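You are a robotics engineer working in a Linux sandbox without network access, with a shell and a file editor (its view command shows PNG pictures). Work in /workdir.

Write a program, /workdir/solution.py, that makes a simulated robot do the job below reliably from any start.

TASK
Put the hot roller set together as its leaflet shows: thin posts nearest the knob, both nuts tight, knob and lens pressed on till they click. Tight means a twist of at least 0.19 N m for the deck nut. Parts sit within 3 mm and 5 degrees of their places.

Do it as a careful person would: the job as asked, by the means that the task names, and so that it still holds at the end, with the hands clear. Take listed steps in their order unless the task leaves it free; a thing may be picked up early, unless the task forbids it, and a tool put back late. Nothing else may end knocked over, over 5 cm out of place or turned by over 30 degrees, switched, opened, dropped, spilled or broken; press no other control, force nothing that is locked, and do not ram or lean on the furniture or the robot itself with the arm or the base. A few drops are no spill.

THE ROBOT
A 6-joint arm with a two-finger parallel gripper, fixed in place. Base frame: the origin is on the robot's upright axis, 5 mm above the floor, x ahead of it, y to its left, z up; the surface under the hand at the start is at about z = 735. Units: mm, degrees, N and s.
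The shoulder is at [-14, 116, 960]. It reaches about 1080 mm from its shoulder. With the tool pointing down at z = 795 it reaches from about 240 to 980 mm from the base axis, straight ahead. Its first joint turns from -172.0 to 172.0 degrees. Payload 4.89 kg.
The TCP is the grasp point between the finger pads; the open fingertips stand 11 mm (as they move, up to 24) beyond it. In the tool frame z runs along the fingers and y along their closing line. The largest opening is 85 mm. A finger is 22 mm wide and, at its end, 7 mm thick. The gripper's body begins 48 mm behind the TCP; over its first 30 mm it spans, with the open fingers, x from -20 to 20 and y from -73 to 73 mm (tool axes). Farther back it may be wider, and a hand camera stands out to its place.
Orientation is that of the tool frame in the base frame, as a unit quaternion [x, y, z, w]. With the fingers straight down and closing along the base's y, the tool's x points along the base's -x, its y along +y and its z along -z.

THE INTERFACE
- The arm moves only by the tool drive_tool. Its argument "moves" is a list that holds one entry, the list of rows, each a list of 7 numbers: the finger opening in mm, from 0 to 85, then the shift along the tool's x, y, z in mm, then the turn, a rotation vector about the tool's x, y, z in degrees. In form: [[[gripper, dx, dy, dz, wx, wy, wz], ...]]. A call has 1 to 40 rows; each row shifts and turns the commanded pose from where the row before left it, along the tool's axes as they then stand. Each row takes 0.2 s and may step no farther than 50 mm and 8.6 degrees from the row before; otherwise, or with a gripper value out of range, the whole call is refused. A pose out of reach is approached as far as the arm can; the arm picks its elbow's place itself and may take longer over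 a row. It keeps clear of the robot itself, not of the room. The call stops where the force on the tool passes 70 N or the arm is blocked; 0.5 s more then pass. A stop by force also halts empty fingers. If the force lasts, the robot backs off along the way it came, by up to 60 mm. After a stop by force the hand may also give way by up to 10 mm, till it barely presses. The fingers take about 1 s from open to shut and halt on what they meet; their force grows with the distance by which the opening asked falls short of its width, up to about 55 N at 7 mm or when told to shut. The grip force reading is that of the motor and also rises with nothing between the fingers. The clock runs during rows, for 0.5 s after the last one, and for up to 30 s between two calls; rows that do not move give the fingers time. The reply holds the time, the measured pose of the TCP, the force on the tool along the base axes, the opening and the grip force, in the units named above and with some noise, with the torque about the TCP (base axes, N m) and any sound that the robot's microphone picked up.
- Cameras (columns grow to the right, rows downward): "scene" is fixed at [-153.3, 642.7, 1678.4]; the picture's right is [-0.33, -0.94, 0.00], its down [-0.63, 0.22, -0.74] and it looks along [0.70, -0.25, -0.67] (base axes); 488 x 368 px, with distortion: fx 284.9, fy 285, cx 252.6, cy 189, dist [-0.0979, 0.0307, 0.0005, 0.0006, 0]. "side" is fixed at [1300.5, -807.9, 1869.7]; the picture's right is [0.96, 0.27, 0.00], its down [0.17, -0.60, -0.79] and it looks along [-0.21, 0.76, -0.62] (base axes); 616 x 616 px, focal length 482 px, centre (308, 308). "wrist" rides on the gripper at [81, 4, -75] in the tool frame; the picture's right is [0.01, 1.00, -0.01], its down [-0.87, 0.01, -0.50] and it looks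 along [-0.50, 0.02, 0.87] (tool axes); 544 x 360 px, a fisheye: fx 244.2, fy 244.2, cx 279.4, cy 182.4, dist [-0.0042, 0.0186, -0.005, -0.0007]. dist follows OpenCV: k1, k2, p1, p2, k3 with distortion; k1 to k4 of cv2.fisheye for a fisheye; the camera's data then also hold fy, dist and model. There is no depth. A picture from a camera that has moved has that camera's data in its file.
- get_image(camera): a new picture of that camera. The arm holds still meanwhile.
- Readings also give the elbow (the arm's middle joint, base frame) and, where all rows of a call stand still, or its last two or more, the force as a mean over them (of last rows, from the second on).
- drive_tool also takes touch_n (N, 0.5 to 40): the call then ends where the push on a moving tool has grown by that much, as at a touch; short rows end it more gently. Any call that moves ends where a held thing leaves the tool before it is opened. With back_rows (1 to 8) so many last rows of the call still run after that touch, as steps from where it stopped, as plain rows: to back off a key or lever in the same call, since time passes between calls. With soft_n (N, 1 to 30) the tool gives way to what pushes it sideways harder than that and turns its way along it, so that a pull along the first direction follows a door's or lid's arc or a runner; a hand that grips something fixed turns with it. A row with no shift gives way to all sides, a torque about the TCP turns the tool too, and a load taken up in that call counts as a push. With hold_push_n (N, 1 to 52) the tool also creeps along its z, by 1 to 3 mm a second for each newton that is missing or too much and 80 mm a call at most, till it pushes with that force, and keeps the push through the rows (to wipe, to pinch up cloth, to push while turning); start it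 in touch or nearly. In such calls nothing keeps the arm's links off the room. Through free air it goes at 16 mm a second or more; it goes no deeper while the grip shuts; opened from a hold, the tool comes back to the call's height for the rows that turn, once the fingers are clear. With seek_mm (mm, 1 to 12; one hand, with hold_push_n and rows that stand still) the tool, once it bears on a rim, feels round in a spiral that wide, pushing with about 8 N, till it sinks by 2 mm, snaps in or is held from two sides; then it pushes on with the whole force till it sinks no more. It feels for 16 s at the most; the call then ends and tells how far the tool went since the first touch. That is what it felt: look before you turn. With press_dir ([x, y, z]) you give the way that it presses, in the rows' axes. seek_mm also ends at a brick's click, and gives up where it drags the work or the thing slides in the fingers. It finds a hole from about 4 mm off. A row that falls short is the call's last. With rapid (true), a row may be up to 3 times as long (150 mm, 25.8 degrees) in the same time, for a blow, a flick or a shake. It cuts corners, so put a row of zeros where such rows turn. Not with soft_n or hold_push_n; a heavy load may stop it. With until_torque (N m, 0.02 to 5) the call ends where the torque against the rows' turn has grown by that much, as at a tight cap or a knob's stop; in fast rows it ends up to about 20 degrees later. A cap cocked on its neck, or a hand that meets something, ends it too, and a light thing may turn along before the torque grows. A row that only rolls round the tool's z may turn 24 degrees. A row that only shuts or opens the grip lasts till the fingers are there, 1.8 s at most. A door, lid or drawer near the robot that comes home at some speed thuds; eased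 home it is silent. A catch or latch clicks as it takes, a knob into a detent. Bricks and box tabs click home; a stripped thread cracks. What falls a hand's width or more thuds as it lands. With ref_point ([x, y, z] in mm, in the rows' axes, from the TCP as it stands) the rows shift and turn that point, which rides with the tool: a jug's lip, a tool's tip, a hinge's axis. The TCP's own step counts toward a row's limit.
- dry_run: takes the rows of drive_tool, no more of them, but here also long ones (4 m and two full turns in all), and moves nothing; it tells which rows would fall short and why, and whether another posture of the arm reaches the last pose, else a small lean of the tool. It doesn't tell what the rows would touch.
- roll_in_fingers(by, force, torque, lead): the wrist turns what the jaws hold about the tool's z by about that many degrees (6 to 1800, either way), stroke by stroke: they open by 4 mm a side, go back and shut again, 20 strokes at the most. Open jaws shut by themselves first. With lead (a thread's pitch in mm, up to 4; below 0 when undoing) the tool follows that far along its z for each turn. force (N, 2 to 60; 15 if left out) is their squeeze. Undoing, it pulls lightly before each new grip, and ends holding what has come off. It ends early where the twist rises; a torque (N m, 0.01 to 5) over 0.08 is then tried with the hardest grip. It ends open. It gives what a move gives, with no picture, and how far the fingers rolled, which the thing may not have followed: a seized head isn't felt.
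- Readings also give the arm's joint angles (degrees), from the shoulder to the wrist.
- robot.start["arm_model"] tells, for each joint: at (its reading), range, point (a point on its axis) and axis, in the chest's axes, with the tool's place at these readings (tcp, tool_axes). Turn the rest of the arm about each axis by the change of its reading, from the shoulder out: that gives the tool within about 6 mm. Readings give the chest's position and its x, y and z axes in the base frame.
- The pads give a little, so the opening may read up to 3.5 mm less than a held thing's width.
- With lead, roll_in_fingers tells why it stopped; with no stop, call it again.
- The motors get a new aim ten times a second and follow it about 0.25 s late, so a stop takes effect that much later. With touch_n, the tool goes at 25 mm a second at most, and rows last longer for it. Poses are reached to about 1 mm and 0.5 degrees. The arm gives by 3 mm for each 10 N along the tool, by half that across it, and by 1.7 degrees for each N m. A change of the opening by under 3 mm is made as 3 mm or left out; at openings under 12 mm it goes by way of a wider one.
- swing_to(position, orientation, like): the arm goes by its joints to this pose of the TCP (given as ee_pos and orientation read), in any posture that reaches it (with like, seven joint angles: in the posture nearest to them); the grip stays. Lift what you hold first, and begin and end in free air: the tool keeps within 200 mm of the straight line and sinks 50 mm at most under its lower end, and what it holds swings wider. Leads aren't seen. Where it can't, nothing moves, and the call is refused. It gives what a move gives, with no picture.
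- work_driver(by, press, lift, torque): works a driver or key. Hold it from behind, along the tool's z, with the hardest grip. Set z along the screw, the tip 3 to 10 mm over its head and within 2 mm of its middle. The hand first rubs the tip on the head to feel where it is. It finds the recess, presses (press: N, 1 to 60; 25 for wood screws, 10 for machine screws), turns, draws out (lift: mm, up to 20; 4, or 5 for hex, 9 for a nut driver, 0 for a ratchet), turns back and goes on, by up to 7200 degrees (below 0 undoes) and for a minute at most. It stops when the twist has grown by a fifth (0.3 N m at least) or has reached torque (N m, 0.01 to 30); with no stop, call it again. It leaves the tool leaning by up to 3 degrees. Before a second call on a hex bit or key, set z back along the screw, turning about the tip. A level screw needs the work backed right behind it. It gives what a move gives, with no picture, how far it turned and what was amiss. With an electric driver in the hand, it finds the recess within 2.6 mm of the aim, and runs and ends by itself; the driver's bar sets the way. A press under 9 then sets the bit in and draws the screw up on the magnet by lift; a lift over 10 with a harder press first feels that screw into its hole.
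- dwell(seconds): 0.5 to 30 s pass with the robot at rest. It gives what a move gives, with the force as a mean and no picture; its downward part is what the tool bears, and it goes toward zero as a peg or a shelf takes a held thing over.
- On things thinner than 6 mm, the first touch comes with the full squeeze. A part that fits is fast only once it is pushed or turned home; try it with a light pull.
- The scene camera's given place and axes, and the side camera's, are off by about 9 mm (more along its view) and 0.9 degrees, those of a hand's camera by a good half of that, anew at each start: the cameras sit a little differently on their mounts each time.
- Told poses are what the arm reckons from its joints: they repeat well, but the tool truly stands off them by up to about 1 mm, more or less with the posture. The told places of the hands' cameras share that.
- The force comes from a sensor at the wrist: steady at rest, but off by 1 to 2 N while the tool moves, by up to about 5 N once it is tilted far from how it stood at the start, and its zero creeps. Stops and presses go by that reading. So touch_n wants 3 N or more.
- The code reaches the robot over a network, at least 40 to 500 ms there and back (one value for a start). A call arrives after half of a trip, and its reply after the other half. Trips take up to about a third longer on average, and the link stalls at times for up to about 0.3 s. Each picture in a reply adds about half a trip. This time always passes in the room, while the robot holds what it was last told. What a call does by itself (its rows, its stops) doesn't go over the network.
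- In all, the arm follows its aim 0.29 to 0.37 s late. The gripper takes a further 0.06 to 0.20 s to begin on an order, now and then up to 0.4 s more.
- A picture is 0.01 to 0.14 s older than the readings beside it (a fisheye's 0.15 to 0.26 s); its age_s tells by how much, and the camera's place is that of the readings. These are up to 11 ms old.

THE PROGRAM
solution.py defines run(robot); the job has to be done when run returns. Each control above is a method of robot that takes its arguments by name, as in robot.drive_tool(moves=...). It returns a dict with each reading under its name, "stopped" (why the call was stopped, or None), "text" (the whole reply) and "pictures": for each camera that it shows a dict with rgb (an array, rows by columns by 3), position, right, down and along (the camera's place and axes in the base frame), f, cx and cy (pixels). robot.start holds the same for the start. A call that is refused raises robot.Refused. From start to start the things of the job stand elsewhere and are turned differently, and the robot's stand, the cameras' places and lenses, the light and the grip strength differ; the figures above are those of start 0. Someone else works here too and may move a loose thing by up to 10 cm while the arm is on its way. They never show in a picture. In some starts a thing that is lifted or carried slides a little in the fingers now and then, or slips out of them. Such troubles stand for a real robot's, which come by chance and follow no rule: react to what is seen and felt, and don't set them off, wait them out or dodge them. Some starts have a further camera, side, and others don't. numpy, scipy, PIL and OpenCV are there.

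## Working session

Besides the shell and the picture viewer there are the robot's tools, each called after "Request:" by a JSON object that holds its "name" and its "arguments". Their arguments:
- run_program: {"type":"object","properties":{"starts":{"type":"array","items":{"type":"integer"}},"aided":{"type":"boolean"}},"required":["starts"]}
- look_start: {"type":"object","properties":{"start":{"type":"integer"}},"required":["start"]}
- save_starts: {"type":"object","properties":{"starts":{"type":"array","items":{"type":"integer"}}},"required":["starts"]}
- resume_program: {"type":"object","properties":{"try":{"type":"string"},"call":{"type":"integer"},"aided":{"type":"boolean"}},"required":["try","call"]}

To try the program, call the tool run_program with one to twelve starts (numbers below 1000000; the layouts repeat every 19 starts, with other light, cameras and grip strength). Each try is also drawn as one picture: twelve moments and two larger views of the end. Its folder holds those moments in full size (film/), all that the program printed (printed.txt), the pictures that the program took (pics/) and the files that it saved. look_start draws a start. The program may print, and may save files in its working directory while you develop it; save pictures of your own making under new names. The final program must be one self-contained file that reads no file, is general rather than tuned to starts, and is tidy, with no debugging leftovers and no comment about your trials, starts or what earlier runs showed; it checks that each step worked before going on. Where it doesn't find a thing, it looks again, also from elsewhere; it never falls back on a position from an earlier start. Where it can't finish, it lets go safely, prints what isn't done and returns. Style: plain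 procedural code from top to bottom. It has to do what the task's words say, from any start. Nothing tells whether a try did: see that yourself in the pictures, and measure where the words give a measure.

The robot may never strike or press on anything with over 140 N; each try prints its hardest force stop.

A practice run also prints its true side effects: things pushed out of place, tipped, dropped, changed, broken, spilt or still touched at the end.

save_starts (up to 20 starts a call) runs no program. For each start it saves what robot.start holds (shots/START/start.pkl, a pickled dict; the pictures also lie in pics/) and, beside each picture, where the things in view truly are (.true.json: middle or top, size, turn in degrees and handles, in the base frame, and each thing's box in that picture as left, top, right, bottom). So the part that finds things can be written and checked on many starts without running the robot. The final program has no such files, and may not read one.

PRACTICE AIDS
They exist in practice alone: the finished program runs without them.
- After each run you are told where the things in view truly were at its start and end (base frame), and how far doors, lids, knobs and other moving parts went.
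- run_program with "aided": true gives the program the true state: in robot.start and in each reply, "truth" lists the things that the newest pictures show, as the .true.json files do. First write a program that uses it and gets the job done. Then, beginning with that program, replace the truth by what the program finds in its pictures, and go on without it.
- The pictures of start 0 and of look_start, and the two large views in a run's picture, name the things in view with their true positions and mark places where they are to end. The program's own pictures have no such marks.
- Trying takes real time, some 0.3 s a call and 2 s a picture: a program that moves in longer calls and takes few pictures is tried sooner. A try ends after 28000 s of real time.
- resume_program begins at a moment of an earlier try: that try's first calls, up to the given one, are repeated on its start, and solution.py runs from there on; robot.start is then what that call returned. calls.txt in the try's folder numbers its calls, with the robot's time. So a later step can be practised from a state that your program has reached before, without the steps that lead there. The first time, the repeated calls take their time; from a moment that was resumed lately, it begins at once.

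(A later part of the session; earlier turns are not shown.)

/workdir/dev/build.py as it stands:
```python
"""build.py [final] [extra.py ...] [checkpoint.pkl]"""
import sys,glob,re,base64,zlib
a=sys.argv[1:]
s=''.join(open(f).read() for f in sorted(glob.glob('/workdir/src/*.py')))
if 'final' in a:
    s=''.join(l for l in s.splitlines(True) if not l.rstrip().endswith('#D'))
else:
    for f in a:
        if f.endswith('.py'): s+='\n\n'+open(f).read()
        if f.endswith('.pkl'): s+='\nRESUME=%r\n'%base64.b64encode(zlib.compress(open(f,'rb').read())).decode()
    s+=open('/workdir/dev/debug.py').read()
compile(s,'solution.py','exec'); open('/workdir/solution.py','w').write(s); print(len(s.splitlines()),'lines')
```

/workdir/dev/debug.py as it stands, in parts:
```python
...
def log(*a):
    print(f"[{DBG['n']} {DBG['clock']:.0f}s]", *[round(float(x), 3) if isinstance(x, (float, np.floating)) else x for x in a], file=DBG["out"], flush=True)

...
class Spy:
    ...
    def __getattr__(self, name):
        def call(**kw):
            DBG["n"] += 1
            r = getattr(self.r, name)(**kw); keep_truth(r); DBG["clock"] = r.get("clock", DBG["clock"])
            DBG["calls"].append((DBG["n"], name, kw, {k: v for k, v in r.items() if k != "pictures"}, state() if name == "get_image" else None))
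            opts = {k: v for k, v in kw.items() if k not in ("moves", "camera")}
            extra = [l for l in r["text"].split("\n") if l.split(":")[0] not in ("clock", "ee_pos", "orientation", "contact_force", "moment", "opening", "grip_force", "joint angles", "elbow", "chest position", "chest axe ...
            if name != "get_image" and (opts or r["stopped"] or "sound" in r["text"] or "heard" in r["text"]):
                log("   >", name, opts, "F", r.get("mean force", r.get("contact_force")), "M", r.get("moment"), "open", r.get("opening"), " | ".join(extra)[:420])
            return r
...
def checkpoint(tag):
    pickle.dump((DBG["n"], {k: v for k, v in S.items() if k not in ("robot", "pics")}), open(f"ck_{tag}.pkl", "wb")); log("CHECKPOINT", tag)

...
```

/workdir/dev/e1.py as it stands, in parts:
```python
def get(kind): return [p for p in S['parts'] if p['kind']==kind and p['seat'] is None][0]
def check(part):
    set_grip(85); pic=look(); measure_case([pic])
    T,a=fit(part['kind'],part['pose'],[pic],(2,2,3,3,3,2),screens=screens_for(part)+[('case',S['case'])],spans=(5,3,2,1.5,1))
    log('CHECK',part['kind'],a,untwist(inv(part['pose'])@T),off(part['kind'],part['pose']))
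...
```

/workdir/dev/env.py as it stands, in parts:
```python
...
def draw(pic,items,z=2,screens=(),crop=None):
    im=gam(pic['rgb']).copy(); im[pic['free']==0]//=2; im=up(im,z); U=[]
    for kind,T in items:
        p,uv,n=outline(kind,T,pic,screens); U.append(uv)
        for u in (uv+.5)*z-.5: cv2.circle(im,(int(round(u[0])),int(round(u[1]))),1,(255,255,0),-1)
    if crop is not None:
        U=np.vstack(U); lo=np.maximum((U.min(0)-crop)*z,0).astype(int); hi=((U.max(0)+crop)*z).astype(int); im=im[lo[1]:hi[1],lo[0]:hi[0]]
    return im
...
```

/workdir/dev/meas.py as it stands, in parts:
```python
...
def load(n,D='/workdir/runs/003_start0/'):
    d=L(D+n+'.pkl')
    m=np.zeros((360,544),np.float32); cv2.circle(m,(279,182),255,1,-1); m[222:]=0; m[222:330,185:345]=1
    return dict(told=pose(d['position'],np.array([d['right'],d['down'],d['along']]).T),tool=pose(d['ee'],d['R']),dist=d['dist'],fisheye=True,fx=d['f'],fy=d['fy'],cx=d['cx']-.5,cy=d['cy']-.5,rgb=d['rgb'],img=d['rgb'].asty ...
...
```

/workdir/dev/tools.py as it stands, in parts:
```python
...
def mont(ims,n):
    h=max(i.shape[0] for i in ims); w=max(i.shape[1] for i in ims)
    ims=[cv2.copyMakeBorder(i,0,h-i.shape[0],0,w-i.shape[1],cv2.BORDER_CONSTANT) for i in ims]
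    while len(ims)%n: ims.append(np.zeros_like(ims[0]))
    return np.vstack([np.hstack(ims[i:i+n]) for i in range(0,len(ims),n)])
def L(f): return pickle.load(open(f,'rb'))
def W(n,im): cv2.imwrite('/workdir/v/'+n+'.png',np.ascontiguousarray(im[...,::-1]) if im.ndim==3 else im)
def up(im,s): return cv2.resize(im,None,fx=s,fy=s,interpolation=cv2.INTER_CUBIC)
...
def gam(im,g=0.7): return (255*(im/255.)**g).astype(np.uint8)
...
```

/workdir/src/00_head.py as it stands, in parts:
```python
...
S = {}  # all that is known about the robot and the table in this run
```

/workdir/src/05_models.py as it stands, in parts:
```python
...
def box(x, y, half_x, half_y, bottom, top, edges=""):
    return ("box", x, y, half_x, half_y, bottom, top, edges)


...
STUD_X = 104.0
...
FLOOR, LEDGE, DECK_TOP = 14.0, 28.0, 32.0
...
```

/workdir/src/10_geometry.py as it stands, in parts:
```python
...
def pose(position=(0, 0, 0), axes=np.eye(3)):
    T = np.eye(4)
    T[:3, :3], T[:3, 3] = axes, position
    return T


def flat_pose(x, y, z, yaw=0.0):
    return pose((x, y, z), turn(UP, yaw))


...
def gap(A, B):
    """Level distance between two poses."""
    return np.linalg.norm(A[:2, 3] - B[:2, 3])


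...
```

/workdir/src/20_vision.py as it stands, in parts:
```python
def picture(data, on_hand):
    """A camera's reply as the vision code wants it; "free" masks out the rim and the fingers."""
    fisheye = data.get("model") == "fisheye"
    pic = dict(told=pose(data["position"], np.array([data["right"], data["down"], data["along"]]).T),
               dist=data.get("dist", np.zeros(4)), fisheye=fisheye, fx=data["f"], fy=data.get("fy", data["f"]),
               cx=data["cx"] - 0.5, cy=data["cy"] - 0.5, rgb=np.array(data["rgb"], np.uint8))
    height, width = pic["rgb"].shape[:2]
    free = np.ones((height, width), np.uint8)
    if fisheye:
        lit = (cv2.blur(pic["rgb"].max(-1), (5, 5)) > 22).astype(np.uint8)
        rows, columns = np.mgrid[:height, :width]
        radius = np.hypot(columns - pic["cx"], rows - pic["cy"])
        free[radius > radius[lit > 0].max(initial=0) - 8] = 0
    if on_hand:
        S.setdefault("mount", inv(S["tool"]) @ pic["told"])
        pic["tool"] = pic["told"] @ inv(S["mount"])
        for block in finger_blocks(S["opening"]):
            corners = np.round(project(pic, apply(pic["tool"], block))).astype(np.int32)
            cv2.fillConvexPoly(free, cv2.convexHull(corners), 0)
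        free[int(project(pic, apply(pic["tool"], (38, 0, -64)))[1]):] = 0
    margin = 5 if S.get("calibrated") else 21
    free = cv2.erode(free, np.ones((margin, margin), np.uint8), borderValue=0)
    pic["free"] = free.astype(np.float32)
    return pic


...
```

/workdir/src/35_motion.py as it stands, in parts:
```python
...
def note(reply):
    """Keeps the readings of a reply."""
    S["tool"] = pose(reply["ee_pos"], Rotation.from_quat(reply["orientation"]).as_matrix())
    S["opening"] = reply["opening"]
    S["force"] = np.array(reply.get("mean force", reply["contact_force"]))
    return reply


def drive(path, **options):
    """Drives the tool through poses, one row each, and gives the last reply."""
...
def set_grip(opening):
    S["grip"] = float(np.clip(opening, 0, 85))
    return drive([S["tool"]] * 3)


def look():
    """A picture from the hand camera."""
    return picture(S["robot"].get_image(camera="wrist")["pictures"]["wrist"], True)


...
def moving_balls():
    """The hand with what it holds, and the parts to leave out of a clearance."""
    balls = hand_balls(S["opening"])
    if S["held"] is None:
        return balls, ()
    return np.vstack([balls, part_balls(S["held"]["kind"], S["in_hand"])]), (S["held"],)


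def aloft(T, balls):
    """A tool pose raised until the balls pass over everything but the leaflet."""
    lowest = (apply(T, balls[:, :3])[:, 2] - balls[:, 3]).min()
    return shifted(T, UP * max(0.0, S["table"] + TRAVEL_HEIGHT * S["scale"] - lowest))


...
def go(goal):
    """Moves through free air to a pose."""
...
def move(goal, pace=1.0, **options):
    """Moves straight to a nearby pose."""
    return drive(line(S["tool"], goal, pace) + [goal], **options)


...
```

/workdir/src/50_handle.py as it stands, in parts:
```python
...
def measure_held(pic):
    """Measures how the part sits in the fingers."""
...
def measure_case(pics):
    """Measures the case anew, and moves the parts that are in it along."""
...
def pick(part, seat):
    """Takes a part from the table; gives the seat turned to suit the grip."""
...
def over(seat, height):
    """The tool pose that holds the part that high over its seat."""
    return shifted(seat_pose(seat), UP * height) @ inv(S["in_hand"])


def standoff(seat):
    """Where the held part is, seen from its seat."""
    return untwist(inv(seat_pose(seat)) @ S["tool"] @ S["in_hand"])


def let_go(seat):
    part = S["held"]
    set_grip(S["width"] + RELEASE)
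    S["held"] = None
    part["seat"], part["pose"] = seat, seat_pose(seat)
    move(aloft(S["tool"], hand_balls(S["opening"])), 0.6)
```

```bash
cd /workdir; cat > dev/lg.sh <<'E'
#!/bin/bash
sed -e 's/: the force on the tool changed by as much as was asked; the commanded pose now lies on the row.s line, as far along as the tool got/ TOUCH/' -e 's/  */ /g' -e 's/array(//g' -e 's/np.float64//g' -e 's/np.int64//g' -e 's/drive_tool //' /workdir/runs/$1/log.txt
E
chmod +x dev/lg.sh; dev/lg.sh 006_start2 | grep -v stock | cut -c1-330; for s in 3 4; do dev/lg.sh 006_start$s | grep -E "calib|touch \[|seek|push \[|now|CHECK |cpu" | cut -c1-300; done
```

```text
[23 45s] calibrated 5 0.812 0.996 733.568 [ 2.4 5.98 -10.87 0.2 -0.08 0.02] ERR[-0.18 0.18 0.46] -0.5 truetilt 0
[23 45s] CHECKPOINT survey
[23 45s] plan thin heater 6.321 ([ 0. , 0. , 56.28, 127.28, 127.28, 0. ]), ((9.95553354873361), 14, (7.347880794884119e-16)), (0, -54.0, 14.0, (180)))
[25 64s] relocate thin heater 0.63 [0.12 0.39 0. 0. 0. 0.09] ERR[ 0.26 -0.64 0.43] 0.2 truetilt 0
[27 68s] > {'touch_n': 8} F [-0.3, -0.1, 0.1] M [0.02, -0.03, 0.01] open 23.6 joints allow a turn about the tool's z of: [150.0, -190.0]
[28 70s] gripped 10.0 9.956 [ 0.11 0.56 -0.55 -0.36 -0.02 0.09]
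[30 73s] held thin heater 0.73 [ 0.02 0.98 0.31 -0.23 -0.32 -0.3 ] tilt 0.0 ERR[-0.75 0.15 0.42] 0.4 truetilt 0
[32 76s] held thin heater 0.65 [ 0.4 0.06 -0.11 -0.05 -0.1 0.35] tilt 0.0 ERR[-0.13 0.95 0.13] -0.6 truetilt 0
[32 76s] case 0.86 [-0.34 -0.61 0. 0. 0. 0.09] ERR[-0.52 0.77 0.46] -0.4 truetilt 0
[34 79s] held thin heater 0.67 [-0.15 0.08 -0.1 -0.04 0.2 -0.03] tilt 0.0 ERR[ 0.35 0.85 -0.01] -0.6 truetilt 1
[34 79s] case 0.7 [ 0.02 -0.02 0. 0. 0. -0.08] ERR[-0.54 0.79 0.46] -0.5 truetilt 0
[35 80s] hover [-0.09 0.05 7.47 0.27 0.07 -0.2 ]
[36 82s] > {'touch_n': 4} F [0.0, 0.2, 0.7] M [-0.08, 0.05, 0.0] open 10.0 joints allow a turn about the tool's z of: [100.0, -240.0] | stopped in row 6 TOUCH
[36 82s] touch [ 0.04 -0.14 0.07 -0.06 -0.03 0.38]
[37 84s] > {'hold_push_n': 6} F [-0.41, -0.16, 4.55] M [0.18, -0.21, 0.0] open 10.0 joints allow a turn about the tool's z of: [100.0, -240.0]
[37 84s] push [ 0.7 -0.31 0.07 -0.17 -0.06 0.38]
[38 84s] held thin heater 0.67 [-0.04 0. -0. 0.04 0.05 0.03] tilt 0.0 ERR[-0.07 0.34 0.34] -0.1 truetilt 0
[38 84s] case 0.69 [ 0.13 -0.08 0. 0. 0. 0.02] ERR[-0.67 0.72 0.46] -0.4 truetilt 0
[38 84s] now [ 0.81 -0.38 0.08 -0.12 -0.02 0.33]
[42 90s] case 0.73 [0.31 0.05 0. 0. 0. 0.02] ERR[-0.8 0.43 0.46] -0.4 truetilt 0
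[42 90s] CHECK thin heater 0.789 [ 0.39 0.24 0.75 0.26 -0.3 0.28] ERR[-0.69 0.51 0.36] -0.4 truetilt 0
[42 90s] CHECKPOINT thin
[42 90s] plan medium heater 6.321 ([ 0. , 0. , 56.27, 127.28, 127.28, 0. ]), ((13.937746968227055), 14, (7.347880794884119e-16)), (0, 0.0, 14.0, (180)))
[44 94s] relocate medium heater 0.65 [0.89 0.22 0. 0. 0. 0.02] ERR[-0.5 0.61 0.43] 0.3 truetilt 0
[46 99s] > {'touch_n': 8} F [0.1, -0.1, 0.0] M [0.0, 0.01, 0.0] open 28.0 joints allow a turn about the tool's z of: [150.0, -190.0]
[47 101s] gripped 14.0 13.938 [0.02 0.42 0.14 0.11 0.04 0.07]
[49 104s] held medium heater 0.7 [ 0.31 0.8 0.12 -0.07 -0.15 -0.04] tilt 0.0 ERR[-0.34 0.3 0.13] 0.4 truetilt 0
[51 107s] held medium heater 0.65 [-0.06 0.01 0.11 0.04 0.39 0.14] tilt 0.76 ERR[-0.38 -0.19 0.41] -0.3 truetilt 1
[51 107s] case 0.94 [ 0.16 0.44 0. 0. 0. -0.02] ERR[-0.51 0.07 0.46] -0.4 truetilt 0
[53 110s] held medium heater 0.65 [ 0.22 0.06 -0.42 0.02 -0.19 0.01] tilt 0.0 ERR[-0.04 0.08 0. ] -0.3 truetilt 0
[53 110s] case 0.86 [-0.32 -0.13 0. 0. 0. -0.15] ERR[-0.43 0.45 0.46] -0.6 truetilt 0
[54 111s] hover [-0.46 0.43 6.65 -0.08 0.21 0.29]
[55 114s] > {'touch_n': 4} F [0.0, -0.5, -0.4] M [0.1, -0.07, 0.03] open 14.0 joints allow a turn about the tool's z of: [100.0, -240.0] | stopped in row 7 TOUCH
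[55 114s] touch [ 0.42 0.4 0.35 0.02 -0.12 -0.22]
[56 115s] > {'hold_push_n': 6} F [-0.29, -0.17, 4.72] M [0.26, -0.23, 0.03] open 14.0 joints allow a turn about the tool's z of: [100.0, -240.0]
[56 115s] push [ 0.71 0.16 0.35 0.08 -0.34 -0.22]
[57 115s] held medium heater 0.67 [ 0.01 -0.02 0.05 0.04 -0.09 -0.07] tilt 0.0 ERR[0.2 0.87 0.27] 0.3 truetilt 0
[57 115s] case 0.81 [-0.14 0.1 0. 0. 0. 0.04] ERR[-0.27 0.51 0.46] -0.5 truetilt 0
[57 115s] now [ 0.51 0.18 0.3 -0.01 -0.3 -0.19]
[61 122s] case 0.91 [0.11 0.3 0. 0. 0. 0.08] ERR[-0.1 0.23 0.46] -0.5 truetilt 0
[61 122s] CHECK medium heater 0.776 [ 0. 0.67 0.91 0.37 -0.17 -0.27] ERR[0.38 0.47 0.36] 0.5 truetilt 0
[61 122s] CHECKPOINT medium
[61 122s] plan thick heater 6.037 ([ 0. , 0. , 56.19, 127.28, 127.28, 0. ]), ((17.9199603877205), 14, (7.347880794884119e-16)), (0, 54.0, 14.0, (180)))
[63 126s] relocate thick heater 0.68 [ 1.7 -0.22 0. 0. 0. 0.09] ERR[-0.08 -0.2 0.43] -0.1 truetilt 0
[65 131s] > {'touch_n': 8} F [0.0, -0.4, 0.1] M [0.04, -0.01, 0.01] open 31.6 joints allow a turn about the tool's z of: [170.0, -170.0]
[66 133s] gripped 18.0 17.92 [ 0.25 -0.36 0.16 0.41 -0.03 -0.17]
[68 136s] held thick heater 0.7 [ 0.09 0.05 -0.06 0.09 0.07 0.28] tilt 0.0 ERR[-0.34 0.01 0.06] -0.4 truetilt 0
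[70 140s] held thick heater 0.68 [-0. 0.04 0.25 0.01 -0.04 -0.1 ] tilt 0.0 ERR[-0.17 0.25 -0.5 ] -0.3 truetilt 0
[70 140s] case 0.92 [-0.07 -0.2 0. 0. 0. 0.01] ERR[-0.23 0.39 0.46] -0.5 truetilt 0
[72 142s] held thick heater 0.65 [ 0.12 -0.06 -0.13 0.03 -0.03 0.11] tilt 0.0 ERR[-0.27 0.62 -0.32] 0.1 truetilt 0
[72 142s] case 0.93 [ 0.08 0.15 0. 0. 0. -0.04] ERR[-0.14 0.25 0.46] -0.5 truetilt 0
[73 144s] hover [-0.59 0.36 7.1 -0.09 -0.31 0.22]
[74 146s] > {'touch_n': 4} F [0.0, -0.1, 0.4] M [0.08, -0.06, 0.0] open 18.0 joints allow a turn about the tool's z of: [110.0, -230.0] | stopped in row 7 TOUCH
[74 146s] touch [ 0.1 -0.56 -0.01 -0.15 -0.09 0.22]
[75 148s] > {'hold_push_n': 6} F [-0.43, -0.15, 4.08] M [-0.02, 0.06, -0.01] open 18.0 joints allow a turn about the tool's z of: [110.0, -230.0]
[75 148s] push [ 0.48 -0.59 -0.1 -0.12 -0.2 0.22]
[76 148s] held thick heater 0.69 [-0.06 -0.03 -0.02 0.08 0.17 -0.12] tilt 0.0 ERR[-0.37 0.67 0.02] -0.1 truetilt 0
[76 148s] case 0.93 [-0.27 -0.29 0. 0. 0. -0.02] ERR[-0.23 0.64 0.46] -0.5 truetilt 0
[76 148s] now [ 0.12 -0.77 -0.08 0.05 -0.11 0.36]
[80 154s] case 0.95 [-0. 0.27 0. 0. 0. 0.06] ERR[-0. 0.48 0.46] -0.5 truetilt 0
[80 154s] CHECK thick heater 0.788 [ 0.72 0.54 1.56 1.11 -0.29 0.38] ERR[-1.16 -0.12 0.36] -0.5 truetilt 0
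[80 154s] CHECKPOINT thick
[80 154s] plan deck 10.932 ([-26.88, 0. , 26.99, 180. , -0. , 0. ]), ((55.75098787290822), 14, 0.0), (0, 0, 28.0, (0)))
[82 158s] relocate deck 0.89 [ 0.79 -0.1 0. 0. 0. -0.04] ERR[0.44 0.2 0.52] -0.2 truetilt 0
[84 163s] > {'touch_n': 8} F [-0.1, -0.3, -0.2] M [0.04, -0.02, 0.01] open 70.4 joints allow a turn about the tool's z of: [30.0, -310.0]
[85 165s] gripped 56.0 55.751 [ 0.02 0.14 -0.25 -0.05 0.1 -0.02]
[87 167s] held deck 0.82 [-0.64 0.52 0.37 -0.03 0.05 0.09] tilt 0.0 ERR[ 0.05 0.3 -0.59] -0.2 truetilt 0
[89 174s] held deck 0.84 [-0. 0.17 -0.02 0.08 0.02 0. ] tilt 0.0 ERR[-0.5 0.48 0.09] 0.3 truetilt 0
[89 174s] case 0.0 [ 0. -0. 0. 0. 0. 0.] ERR[-0. 0.48 0.46] -0.5 truetilt 0
[91 176s] held deck 0.87 [-0.03 -0.04 0.07 -0.01 0.01 0. ] tilt 0.0 ERR[-0.61 0.46 0.13] -0.2 truetilt 0
[91 176s] case 1.0 [ 0. -0.36 0. 0. 0. 0.07] ERR[-0.32 0.65 0.46] -0.4 truetilt 0
[92 177s] hover [ 0.04 0.26 52.11 0.2 -0.04 0.16]
[93 181s] > {'touch_n': 4} F [-1.6, -1.8, 2.7] M [0.23, -0.25, 0.19] open 56.0 joints allow a turn about the tool's z of: [190.0, -150.0] | stopped in row 15 TOUCH
[93 181s] touch [-0.78 -0.49 -0.26 -0.11 0.13 -0.4 ]
[94 183s] > {'hold_push_n': 6} F [-0.68, -0.42, 3.73] M [0.49, -0.45, -0.02] open 56.0 joints allow a turn about the tool's z of: [190.0, -150.0]
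[94 183s] push [-0.89 -0.42 -0.44 -0.14 0.54 -0.35]
[95 183s] held deck 0.48 [ 0.05 0.03 -0.28 0. 0.51 0.04] tilt 0.0 ERR[-0.69 0.3 0.44] 0.3 truetilt 0
[95 183s] case 0.88 [ 0.06 0.27 0. 0. 0. -0.35] ERR[-0.06 0.57 0.46] -0.7 truetilt 0
[95 183s] now [-0.65 -0.74 0.06 -0.14 0.03 -0.03]
[99 189s] case 0.98 [-0.06 -0.05 0. 0. 0. 0.12] ERR[-0.09 0.61 0.46] -0.6 truetilt 0
[99 189s] CHECK deck 0.996 [-0.28 -0.46 0.25 0.25 -0.05 -0.14] ERR[-0.64 -0.19 0.39] 0.4 truetilt 0
[99 189s] CHECKPOINT deck
[99 189s] cpu 19.883
[23 43s] calibrated 5 0.765 1.024 743.261 [ 2.15 1.88 5.15 -0.1 0.47 0.09] ERR[ 0.33 -0.08 0.87] -0.1 truetilt 0
[36 83s] touch [-0.25 0.02 0.16 -0.23 -0.12 -0.34]
[37 84s] push [-0.27 0.21 0.06 -0.13 -0.16 -0.24]
[38 84s] now [-0.3 0.5 -0.01 -0.2 -0.17 -0.21]
[42 91s] CHECK thin heater 0.869 [-0.22 -0.33 0.87 -0.18 0.06 -0.1 ] ERR[-0.19 -0.79 1.38] -0.1 truetilt 0
[55 112s] touch [-0.74 0.26 0.47 0.09 0.23 -0.27]
[56 114s] push [-0.9 -0.02 0.37 0.09 0.23 -0.17]
[57 114s] now [-0.61 -0. 0.24 0.25 0.18 -0.23]
[61 121s] CHECK medium heater 0.874 [-0.7 0.3 0.61 0.23 0.14 -0. ] ERR[-1.11 -0.15 1.38] -0.2 truetilt 0
[74 142s] touch [-0.21 -0.35 0.03 -0.17 0.11 0.33]
[75 144s] push [ 0.19 -0.12 -0.07 -0.12 0.22 0.33]
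[76 144s] now [ 0.21 -0.06 -0.11 -0.03 0.19 0.33]
[80 150s] CHECK thick heater 0.851 [0.04 0.62 0.98 0.44 0.06 0.36] ERR[-0.88 -0.38 1.38] -0.1 truetilt 0
[93 173s] touch [ 0.69 0.11 -0.12 -0.12 -0.17 -0.11]
[94 175s] push [ 0.61 0.37 -0.1 -0.01 -0.13 -0.11]
[95 175s] now [-0.68 -0.59 -0.04 0.04 -0.31 0.3 ]
[99 182s] CHECK deck 0.918 [-0.08 0.18 0.54 0.01 -0.36 0.01] ERR[-1.56 -0.55 1.21] -0.2 truetilt 0
[99 182s] cpu 19.32
[23 42s] calibrated 5 0.778 1.006 746.195 [-4.46 3.49 -9.82 -0.04 -0.32 -0.34] ERR[-0.4 -0.53 1.35] -0.1 truetilt 0
[36 78s] touch [-0.16 0.49 0.34 0.05 0.14 -0.32]
[37 80s] push [-0.16 0.49 0.34 0.05 0.14 -0.32]
[38 80s] now [-0.65 0.26 0.33 0.06 0.13 -0.29]
[42 86s] CHECK thin heater 0.919 [ 0.12 0.97 0.57 0.32 -0.19 0. ] ERR[ 0.2 -0.55 1.48] -0.1 truetilt 0
[55 105s] touch [-0.01 -0.24 0.3 -0.12 0. -0.03]
[56 107s] push [ 0.11 -0.24 0.3 -0.12 -0.11 -0.03]
[57 107s] now [ 0.14 -0.55 0.21 0.04 -0.08 -0.07]
[61 113s] CHECK medium heater 0.85 [ 0.22 -0.07 0.53 0.2 -0.01 0.04] ERR[-0.59 -1.16 1.48] -0.1 truetilt 0
[74 133s] touch [-0.18 0.51 0.44 -0.14 0.13 -0.04]
[75 135s] push [-0.16 0.21 0.44 -0.14 0.13 -0.04]
[76 135s] now [-0.18 0.21 0.44 0.02 0.11 -0.04]
[80 142s] CHECK thick heater 0.855 [-0.28 0.37 0.77 0.48 -0.18 0.45] ERR[-0.83 -0. 1.48] -0.2 truetilt 0
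[93 165s] touch [-0.46 0.13 0.25 -0.1 0.01 0.19]
[94 167s] push [-0.47 0.21 0.15 0.07 0.01 0.19]
[95 167s] now [-0.37 -0.68 0.21 0.12 0.04 0.15]
[99 173s] CHECK deck 0.993 [-0.55 -0.51 0.56 0.11 -0.21 0.24] ERR[ 0.5 -0.9 1.44] -0.2 truetilt 0
[99 173s] cpu 19.803
```

```bash
cd /workdir && python3 - <<'E'
p='/workdir/src/20_vision.py'; s=open(p).read()
s=s.replace('''    pic = dict(told=pose(data["position"], np.array([data["right"], data["down"], data["along"]]).T),
               dist''','''    axes = Rotation.from_matrix(np.array([data["right"], data["down"], data["along"]]).T).as_matrix()
    pic = dict(told=pose(data["position"], axes),
               dist''')
open(p,'w').write(s)
p='/workdir/dev/debug.py'; s=open(p).read()
s=s.replace('"mean force")]','"mean force", "joints allow a turn about the tool\'s z of")]')
open(p,'w').write(s)
E
cat > dev/e2.py <<'E'
def resumed():
    drive([S['tool']])
    for x in (-STUD_X,STUD_X):
        part=get('nut'); seat=pick(part,(x,0,DECK_TOP,0)); h=18
        go(aloft(over(seat,0),moving_balls()[0]))
        pic=look(); measure_held(pic); measure_case([pic])
        move(over(seat,h*S['scale']+8),0.6)
        pic=look(); measure_held(pic); measure_case([pic])
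        move(over(seat,h*S['scale']+3)); log('hover',standoff(seat))
        move(over(seat,-4),0.05,touch_n=4); log('touch',standoff(seat))
        drive([S['tool']]*5,hold_push_n=6); log('push',standoff(seat))
        pic=look(); measure_held(pic); log('now',standoff(seat))
        if x<0:
            for k in range(14):
                T=S['tool']; a=50 if k==0 else 100
                r=drive([T@flat_pose(0,0,0,a*(i+1)/10) for i in range(10)],hold_push_n=4,until_torque=0.28); log('turned',standoff(seat))
                if r['stopped']: break
                set_grip(S['width']+5); T=S['tool']
                drive([T@flat_pose(0,0,0,-20*(i+1)) for i in range(5)]); set_grip(0); log('regrip',standoff(seat),S['opening'])
        else:
            for k in range(3):
                note(S['robot'].roll_in_fingers(by=1080,force=20,torque=0.28,lead=1.25)); log('rolled',standoff(seat)); look()
        let_go(seat); check(part); checkpoint('nut%d'%(x>0))
E
python3 dev/build.py dev/e1.py dev/e2.py runs/006_start3/ck_deck.pkl
```

```text
1252 lines
```

Request:
{"name": "resume_program", "arguments": {"try": "006_start3", "call": 99, "aided": true}}

```text
start 3: the program ran to its end; ended at 449 s after 70 calls; force stops 0; side effects: none; picture: runs/007_start3/film.png
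truly, at the start (base frame, mm): roller case middle [494.0, 524.0, 768.0], turned -41.0 degrees; thin post heater middle [169.0, 599.0, 775.0], turned 47.0 degrees; small hot roller middle [310.0, 275.0, 772.0], turned -142.0 degrees; small hot roller middle [682.0, 565.0, 772.0], turned 3.0 degrees; small hot roller middle [472.0, 304.0, 772.0], turned 2.0 degrees; medium post heater middle [262.0, 686.0, 775.0], turned -40.0 degrees; medium hot roller middle [558.0, 293.0, 772.0], turned -152.0 degrees; medium hot roller middle [565.0, 159.0, 772.0], turned 143.0 degrees; medium hot roller middle [708.0, 409.0, 772.0], turned 139.0 degrees; thick post heater middle [292.0, 437.0, 775.0], turned -13.0 degrees; large hot roller middle [613.0, 392.0, 772.0], turned -54.0 degrees; large hot roller middle [653.0, 77.0, 772.0], turned 153.0 degrees; large hot roller middle [764.0, 153.0, 772.0], turned 21.0 degrees; roller deck middle [854.0, 322.0, 753.0], turned 45.0 degrees; roller lid middle [346.0, 836.0, 789.0], turned -45.0 degrees; deck nut middle [196.0, 774.0, 750.0], turned 179.0 degrees
truly, at the end (base frame, mm): roller case middle [494.0, 521.0, 768.0], turned -42.0 degrees; thin post heater middle [472.0, 497.0, 789.0], turned -42.0 degrees; small hot roller middle [310.0, 275.0, 772.0], turned -142.0 degrees; small hot roller middle [682.0, 565.0, 772.0], turned 3.0 degrees; small hot roller middle [472.0, 304.0, 772.0], turned 2.0 degrees; medium post heater middle [510.0, 538.0, 789.0], turned -42.0 degrees; medium hot roller middle [558.0, 293.0, 772.0], turned -152.0 degrees; medium hot roller middle [565.0, 159.0, 772.0], turned 143.0 degrees; medium hot roller middle [708.0, 409.0, 772.0], turned 139.0 degrees; thick post heater middle [546.0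, 579.0, 789.0], turned -42.0 degrees; large hot roller middle [613.0, 392.0, 772.0], turned -54.0 degrees; large hot roller middle [653.0, 77.0, 772.0], turned 153.0 degrees; large hot roller middle [764.0, 153.0, 772.0], turned 21.0 degrees; roller deck middle [511.0, 538.0, 782.0], turned -42.0 degrees; roller lid middle [346.0, 836.0, 789.0], turned -45.0 degrees; deck nut middle [430.0, 610.0, 787.0], turned -134.0 degrees
```

```bash
cd /workdir; ls runs | tail -3; dev/lg.sh $(ls runs | tail -1) | cut -c1-500
```

```text
006_start3
006_start4
007_start3
[100 183s] plan nut 9.034 ([ 0. , 0. , 30.19, 109.58, -142.8 , -0. ]), ((27.65455870267788), 12, 0.0), (-104.0, 0, 32.0, (300)))
[102 188s] relocate nut 0.8 [-0.69 0.55 0. 0. 0. 0. ] ERR[-0.01 -0.88 0.94] truetilt 0
[104 192s] > {'touch_n': 8} F [0.9, 0.0, 0.2] M [-0.01, 0.13, 0.01] open 40.0 
[105 194s] gripped 26.8 27.655 [ 0.31 -0.09 0.05 0.02 0.16 -0.3 ]
[107 197s] held nut 0.7 [-0.09 -0.18 -0.14 0.01 -0.18 0.02] tilt 0.0 ERR[-0.85 -1.74 1.85] truetilt 0
[109 201s] held nut 0.38 [-0.28 -0.07 0.45 0.01 0.53 0.01] tilt 0.59 ERR[-1.12 0.37 1.02] truetilt 1
[109 201s] case 0.92 [-0.7 0.24 0. 0. 0. 0.13] ERR[-0.73 0.1 0.87] -0.1 truetilt 0
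[111 203s] held nut 0.38 [-0.11 0.03 0.01 0. -0.04 -0.01] tilt 0.0 ERR[-1.79 0.06 1.31] truetilt 0
[111 203s] case 0.88 [ 0.07 -0.04 0. 0. 0. 0.01] ERR[-0.71 0.02 0.87] -0.1 truetilt 0
[112 205s] hover [ 0.08 -0.48 21.61 0.08 -0.09 0.2 ]
[113 207s] > {'touch_n': 4} F [-0.1, 0.3, 0.9] M [0.08, 0.03, -0.01] open 26.8 stopped in row 10 TOUCH
[113 207s] touch [-0.24 -1.3 6.71 -0.03 0.03 0.09]
[114 209s] > {'hold_push_n': 6} F [-3.16, 1.59, 4.84] M [0.07, 0.04, -0.03] open 26.8 
[114 209s] push [-0.25 -1.3 6.71 -0.03 0.03 0.2 ]
[115 209s] held nut 0.5 [ 0.11 -0.08 0.2 0.01 -0.29 0.02] tilt 0.0 ERR[-1.38 0.21 1.11] truetilt 0
[115 209s] now [-0.15 -1.28 6.52 0.25 -0.05 0.18]
[116 212s] > {'hold_push_n': 4, 'until_torque': 0.28} F [0.6, 3.1, 2.7] M [-0.07, 0.14, 0.02] open 26.8 
[116 212s] turned [ -0.53 -0.98 6.22 0.35 0. -49.73]
[119 218s] regrip [-0.41 -0.14 3.92 0.03 0.02 49.85] 27.6
[120 221s] > {'hold_push_n': 4, 'until_torque': 0.28} F [-0.5, -0.2, 4.1] M [-0.08, 0.01, 0.02] open 27.6 
[120 221s] turned [ -0. -0.57 3.52 0.35 0. -49.89]
[123 227s] regrip [-0.34 0.02 1.82 0.26 -0.23 49.85] 27.6
[124 229s] > {'hold_push_n': 4, 'until_torque': 0.28} F [2.0, -1.8, 5.5] M [-0.04, 0.05, 0.02] open 27.6 
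[124 229s] turned [ 0.41 -0.55 1.42 0.22 -0.35 -49.73]
[127 236s] regrip [-0.21 -0.16 -1.18 0.26 -0.23 50.1 ] 26.8
[128 238s] > {'hold_push_n': 4, 'until_torque': 0.28} F [-0.2, -0.9, 3.2] M [-0.09, 0.12, 0.02] open 26.8 
[128 238s] turned [ 0.23 -0.69 -1.58 0.22 -0.35 -50.05]
[131 244s] regrip [-0.02 -0.31 -3.98 0.26 -0.35 50.1 ] 27.6
[132 247s] > {'hold_push_n': 4, 'until_torque': 0.28} F [0.9, 1.3, 2.2] M [-0.04, 0.12, 0.02] open 27.6 
[132 247s] turned [ 0.08 -0.91 -4.28 0.09 -0.46 -50.05]
[135 252s] regrip [-0.07 -0.29 -6.08 0.14 -0.22 50.1 ] 27.6
[136 255s] > {'hold_push_n': 4, 'until_torque': 0.28} F [-0.2, -0.7, 3.3] M [0.02, 0.06, 0.01] open 27.6 
[136 255s] turned [ 0.25 -0.79 -6.38 0.22 -0.35 -49.98]
[139 261s] regrip [-0.5 -0.34 -7.58 0.27 0.01 49.85] 26.4
[140 263s] > {'hold_push_n': 4, 'until_torque': 0.28} F [-2.6, -0.1, 0.4] M [0.36, 0.14, -0.12] open 26.4 stopped in row 4: the torque grew by the amount asked; the commanded pose is now the measured one
[140 263s] turned [ 0.74 -0.28 -7.78 0.15 -0.02 27.1 ]
[144 269s] case 0.89 [ 0.02 -0.19 0. 0. 0. 0.24] ERR[-0.75 0.79 0.87] 0.2 truetilt 0
[144 269s] CHECK nut 0.881 [ 0.03 0.61 1.79 -0.05 0.39 -0. ] ERR[-0.62 -0.52 -3.28] truetilt 0
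[144 269s] CHECKPOINT nut0
[144 269s] plan nut 9.201 ([ 0. , 0. , 30.19, 127.28, -127.28, -0. ]), ((27.65455870267788), 12, 0.0), (104.0, 0, 32.0, (285)))
[146 273s] relocate nut 0.81 [-0.49 0.79 0. 0. 0. 0. ] ERR[ 21.38 116.92 -36.06] truetilt 0
[148 278s] > {'touch_n': 8} F [0.2, -0.5, -1.3] M [0.07, 0.02, 0.0] open 40.4 
[149 280s] gripped 27.6 27.655 [ 0.22 -0.52 0.05 0. 0. 0.08]
[151 282s] held nut 0.59 [-0.3 -0.35 -0.09 0.04 -0.07 0.02] tilt 0.0 ERR[ 21.72 117.1 83.01] truetilt 0
[153 287s] held nut 0.41 [-0.36 -0.18 0.34 0.02 0.67 0.02] tilt 0.31 ERR[ 161.14 -139.66 83.42] truetilt 0
[153 287s] case 0.94 [ 0.76 -0.62 0. 0. 0. 0.07] ERR[-0.56 -0.19 0.87] 0.2 truetilt 0
[155 289s] held nut 0.44 [-0.06 -0.06 0.11 0.01 0.04 0.01] tilt 0.0 ERR[-1.82 0.52 1.16] truetilt 0
[155 289s] case 0.9 [-0.87 0.28 0. 0. 0. -0.05] ERR[-1.05 0.6 0.87] 0.2 truetilt 0
[156 290s] hover [-0.31 0.2 21.46 0.08 -0.13 0.06]
[157 292s] > {'touch_n': 4} F [-0.6, 0.0, -0.8] M [-0.01, -0.09, -0.01] open 27.6 stopped in row 8 TOUCH
[157 292s] touch [-0.4 -0.07 12.56 0.08 -0.13 -0.05]
[158 294s] > {'hold_push_n': 6} F [-0.9, -1.14, 3.48] M [0.1, 0.08, 0.0] open 27.6 
[158 294s] push [-0.18 -0.01 6.46 -0.06 -0.05 0.06]
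[159 294s] held nut 0.58 [-0.15 0.08 0.09 -0. 0.25 -0.02] tilt 0.0 ERR[-0.61 0.38 1.18] truetilt 0
[159 294s] now [-0.27 0.01 6.37 -0.31 -0.05 0.08]
[160 363s] > roll_in_fingers {'by': 1080, 'force': 20, 'torque': 0.28, 'lead': 1.25} F [0.36, -1.01, -0.42] M [0.1, 0.05, 0.0] open 40.8 fingers rolled: 990.0 | strokes: 7
[160 363s] rolled [ 1.83 -0.16 4.76 -0.76 0.13 -90.4 ]
[162 440s] > roll_in_fingers {'by': 1080, 'force': 20, 'torque': 0.28, 'lead': 1.25} F [0.02, 0.49, 2.14] M [-0.08, 0.06, 0.0] open 40.0 fingers rolled: 842.0 | strokes: 7 | stopped: the twist at the wrist rose to the torque asked for
[162 440s] rolled [ 3.61 1.36 4.87 -0.79 -1.63 21.82]
[164 442s] > roll_in_fingers {'by': 1080, 'force': 20, 'torque': 0.28, 'lead': 1.25} F [0.6, -0.7, -0.3] M [0.07, 0.05, -0.01] open 0.0 fingers rolled: 0.0 | strokes: 0 | stopped: the grip shut on nothing
[164 442s] rolled [ 4.55 1.77 10.67 -0.62 -1.83 21.82]
[169 448s] case 0.93 [ 2.57 -1.88 0. 0. 0. -1.19] ERR[ 0.32 -0.19 0.87] 0.0 truetilt 0
[169 448s] CHECK nut 0.833 [ 0.32 0.19 -0.94 0.03 0.19 0. ] ERR[ 158.56 -143.71 -3.28] truetilt 0
[169 448s] CHECKPOINT nut1
[169 448s] cpu 2.223
```

```bash
cd /workdir && cat >> dev/env.py <<'E'
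def load_pic(run,n):
    """restores S as it was when call n took its picture"""
    calls=L(f'/workdir/runs/{run}/calls.pkl'); c=[c for c in calls if c[0]==n][0]; S.clear(); S.update(pickle.loads(c[4]))
    k=n-calls[0][0]+1
    f=f'/workdir/runs/{run}/pics/{k:03d}_wrist'
    if not os.path.exists(f+'.png') or os.path.exists(f'/workdir/runs/{run}/pics/{[c for c in calls if c[4]][-1][0]:03d}_wrist.png'): f=f'/workdir/runs/{run}/pics/{n:03d}_wrist'
    d=json.load(open(f+'.json')); d['rgb']=cv2.imread(f+'.png')[...,::-1]
    p=picture(d,True); p['truth']=c[3].get('truth'); return p
def show(run,ns,z=1,cols=3,box=None,name='a',marks=False):
    ims=[]
    for n in ns:
        p=load_pic(run,n); im=up(gam(p['rgb']),z)
        if marks:
            if S['held'] is not None: S['held']['pose']=p['tool']@S['in_hand']
            im=draw(p,[(q['kind'],q['pose']) for q in S['parts'] if gap(q['pose'],p['tool'])<250],z)
        if box: im=im[int(box[1]*z):int(box[3]*z),int(box[0]*z):int(box[2]*z)].copy()
        cv2.putText(im,str(n),(4,16),0,0.6,(255,255,0),2); ims.append(im)
    W(name,mont(ims,cols))
E
ls runs/007_start3/pics | grep png | tr '\n' ' '; python3 -c "
exec(open('dev/env.py').read())
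show('007_start3',[102,111,115,144,161,169],2,3,(130,60,430,300))"
```

```text
123_wrist.png 127_wrist.png 132_wrist.png 135_wrist.png 137_wrist.png 141_wrist.png 175_wrist.png 177_wrist.png 183_wrist.png 185_wrist.png 187_wrist.png 191_wrist.png 194_wrist.png 197_wrist.png 199_wrist.png 203_wrist.png Traceback (most recent call last):
  File "<string>", line 3, in <module>
    show('007_start3',[102,111,115,144,161,169],2,3,(130,60,430,300))
    ~~~~^^^^^^^^^^^^^^^^^^^^^^^^^^^^^^^^^^^^^^^^^^^^^^^^^^^^^^^^^^^^^
  File "<string>", line 41, in show
  File "<string>", line 36, in load_pic
FileNotFoundError: [Errno 2] No such file or directory: '/workdir/runs/007_start3/pics/102_wrist.json'
```

View /workdir/v/a.png

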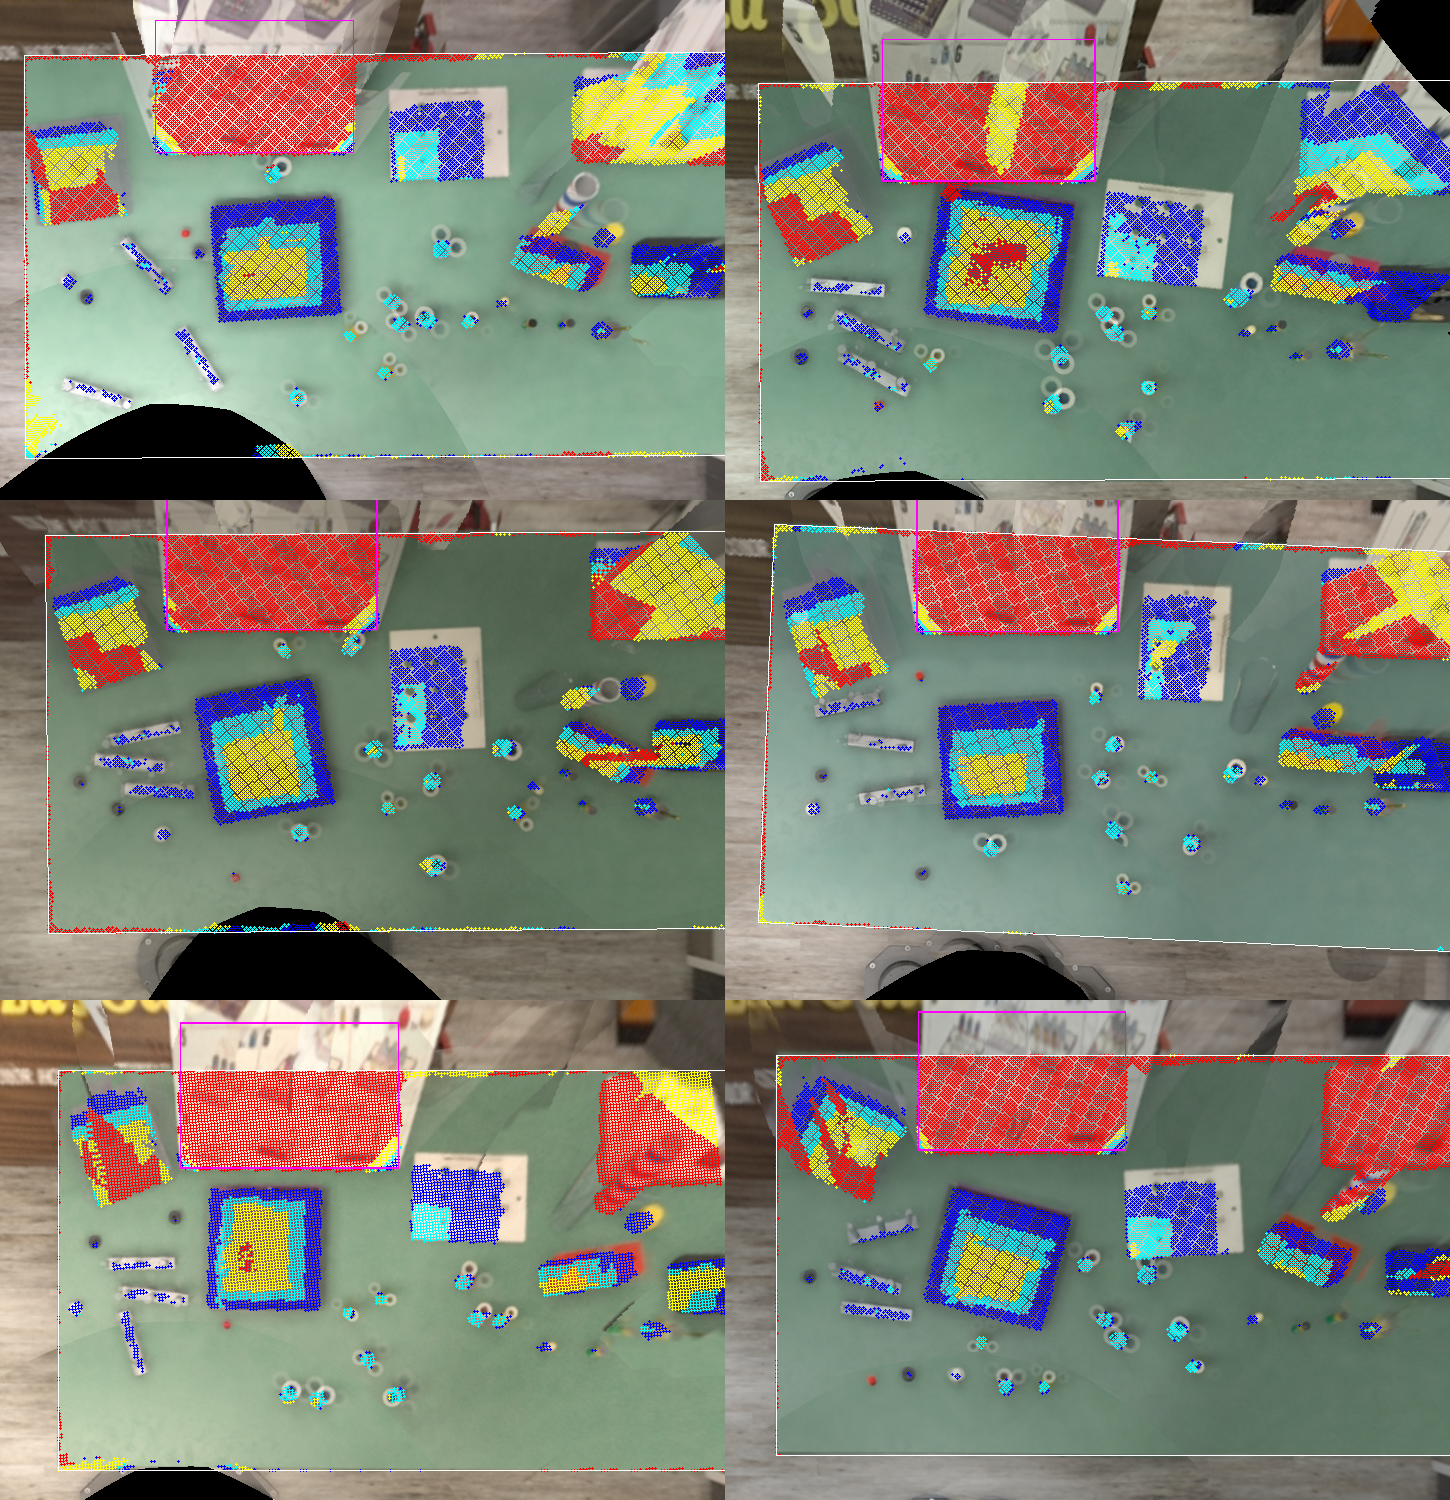

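```bash
cd /workdir && python3 - <<'E'
p='dev/env.py'; s=open(p).read()
a=s.index("    k=n-calls[0][0]+1"); b=s.index("    d=json.load(open(f+'.json'))")
s=s[:a]+"""    fs=sorted(glob.glob(f'/workdir/runs/{run}/pics/*_wrist.png'),key=lambda f:int(os.path.basename(f).split('_')[0])); ns=[c[0] for c in calls if c[1]=='get_image' and c[2]['camera']=='wrist']
    f=fs[len(fs)-len(ns)+ns.index(n)][:-4]
"""+s[b:]
open(p,'w').write(s)
E
rm v/a.png; python3 -c "
exec(open('dev/env.py').read())
show('007_start3',[102,111,115,144,161,169],1.6,3,(130,60,430,300))"; tail -3 runs/007_start3/calls.txt
```

```text
167 446.4 s drive_tool
168 448.5 s drive_tool
169 448.6 s get_image
```

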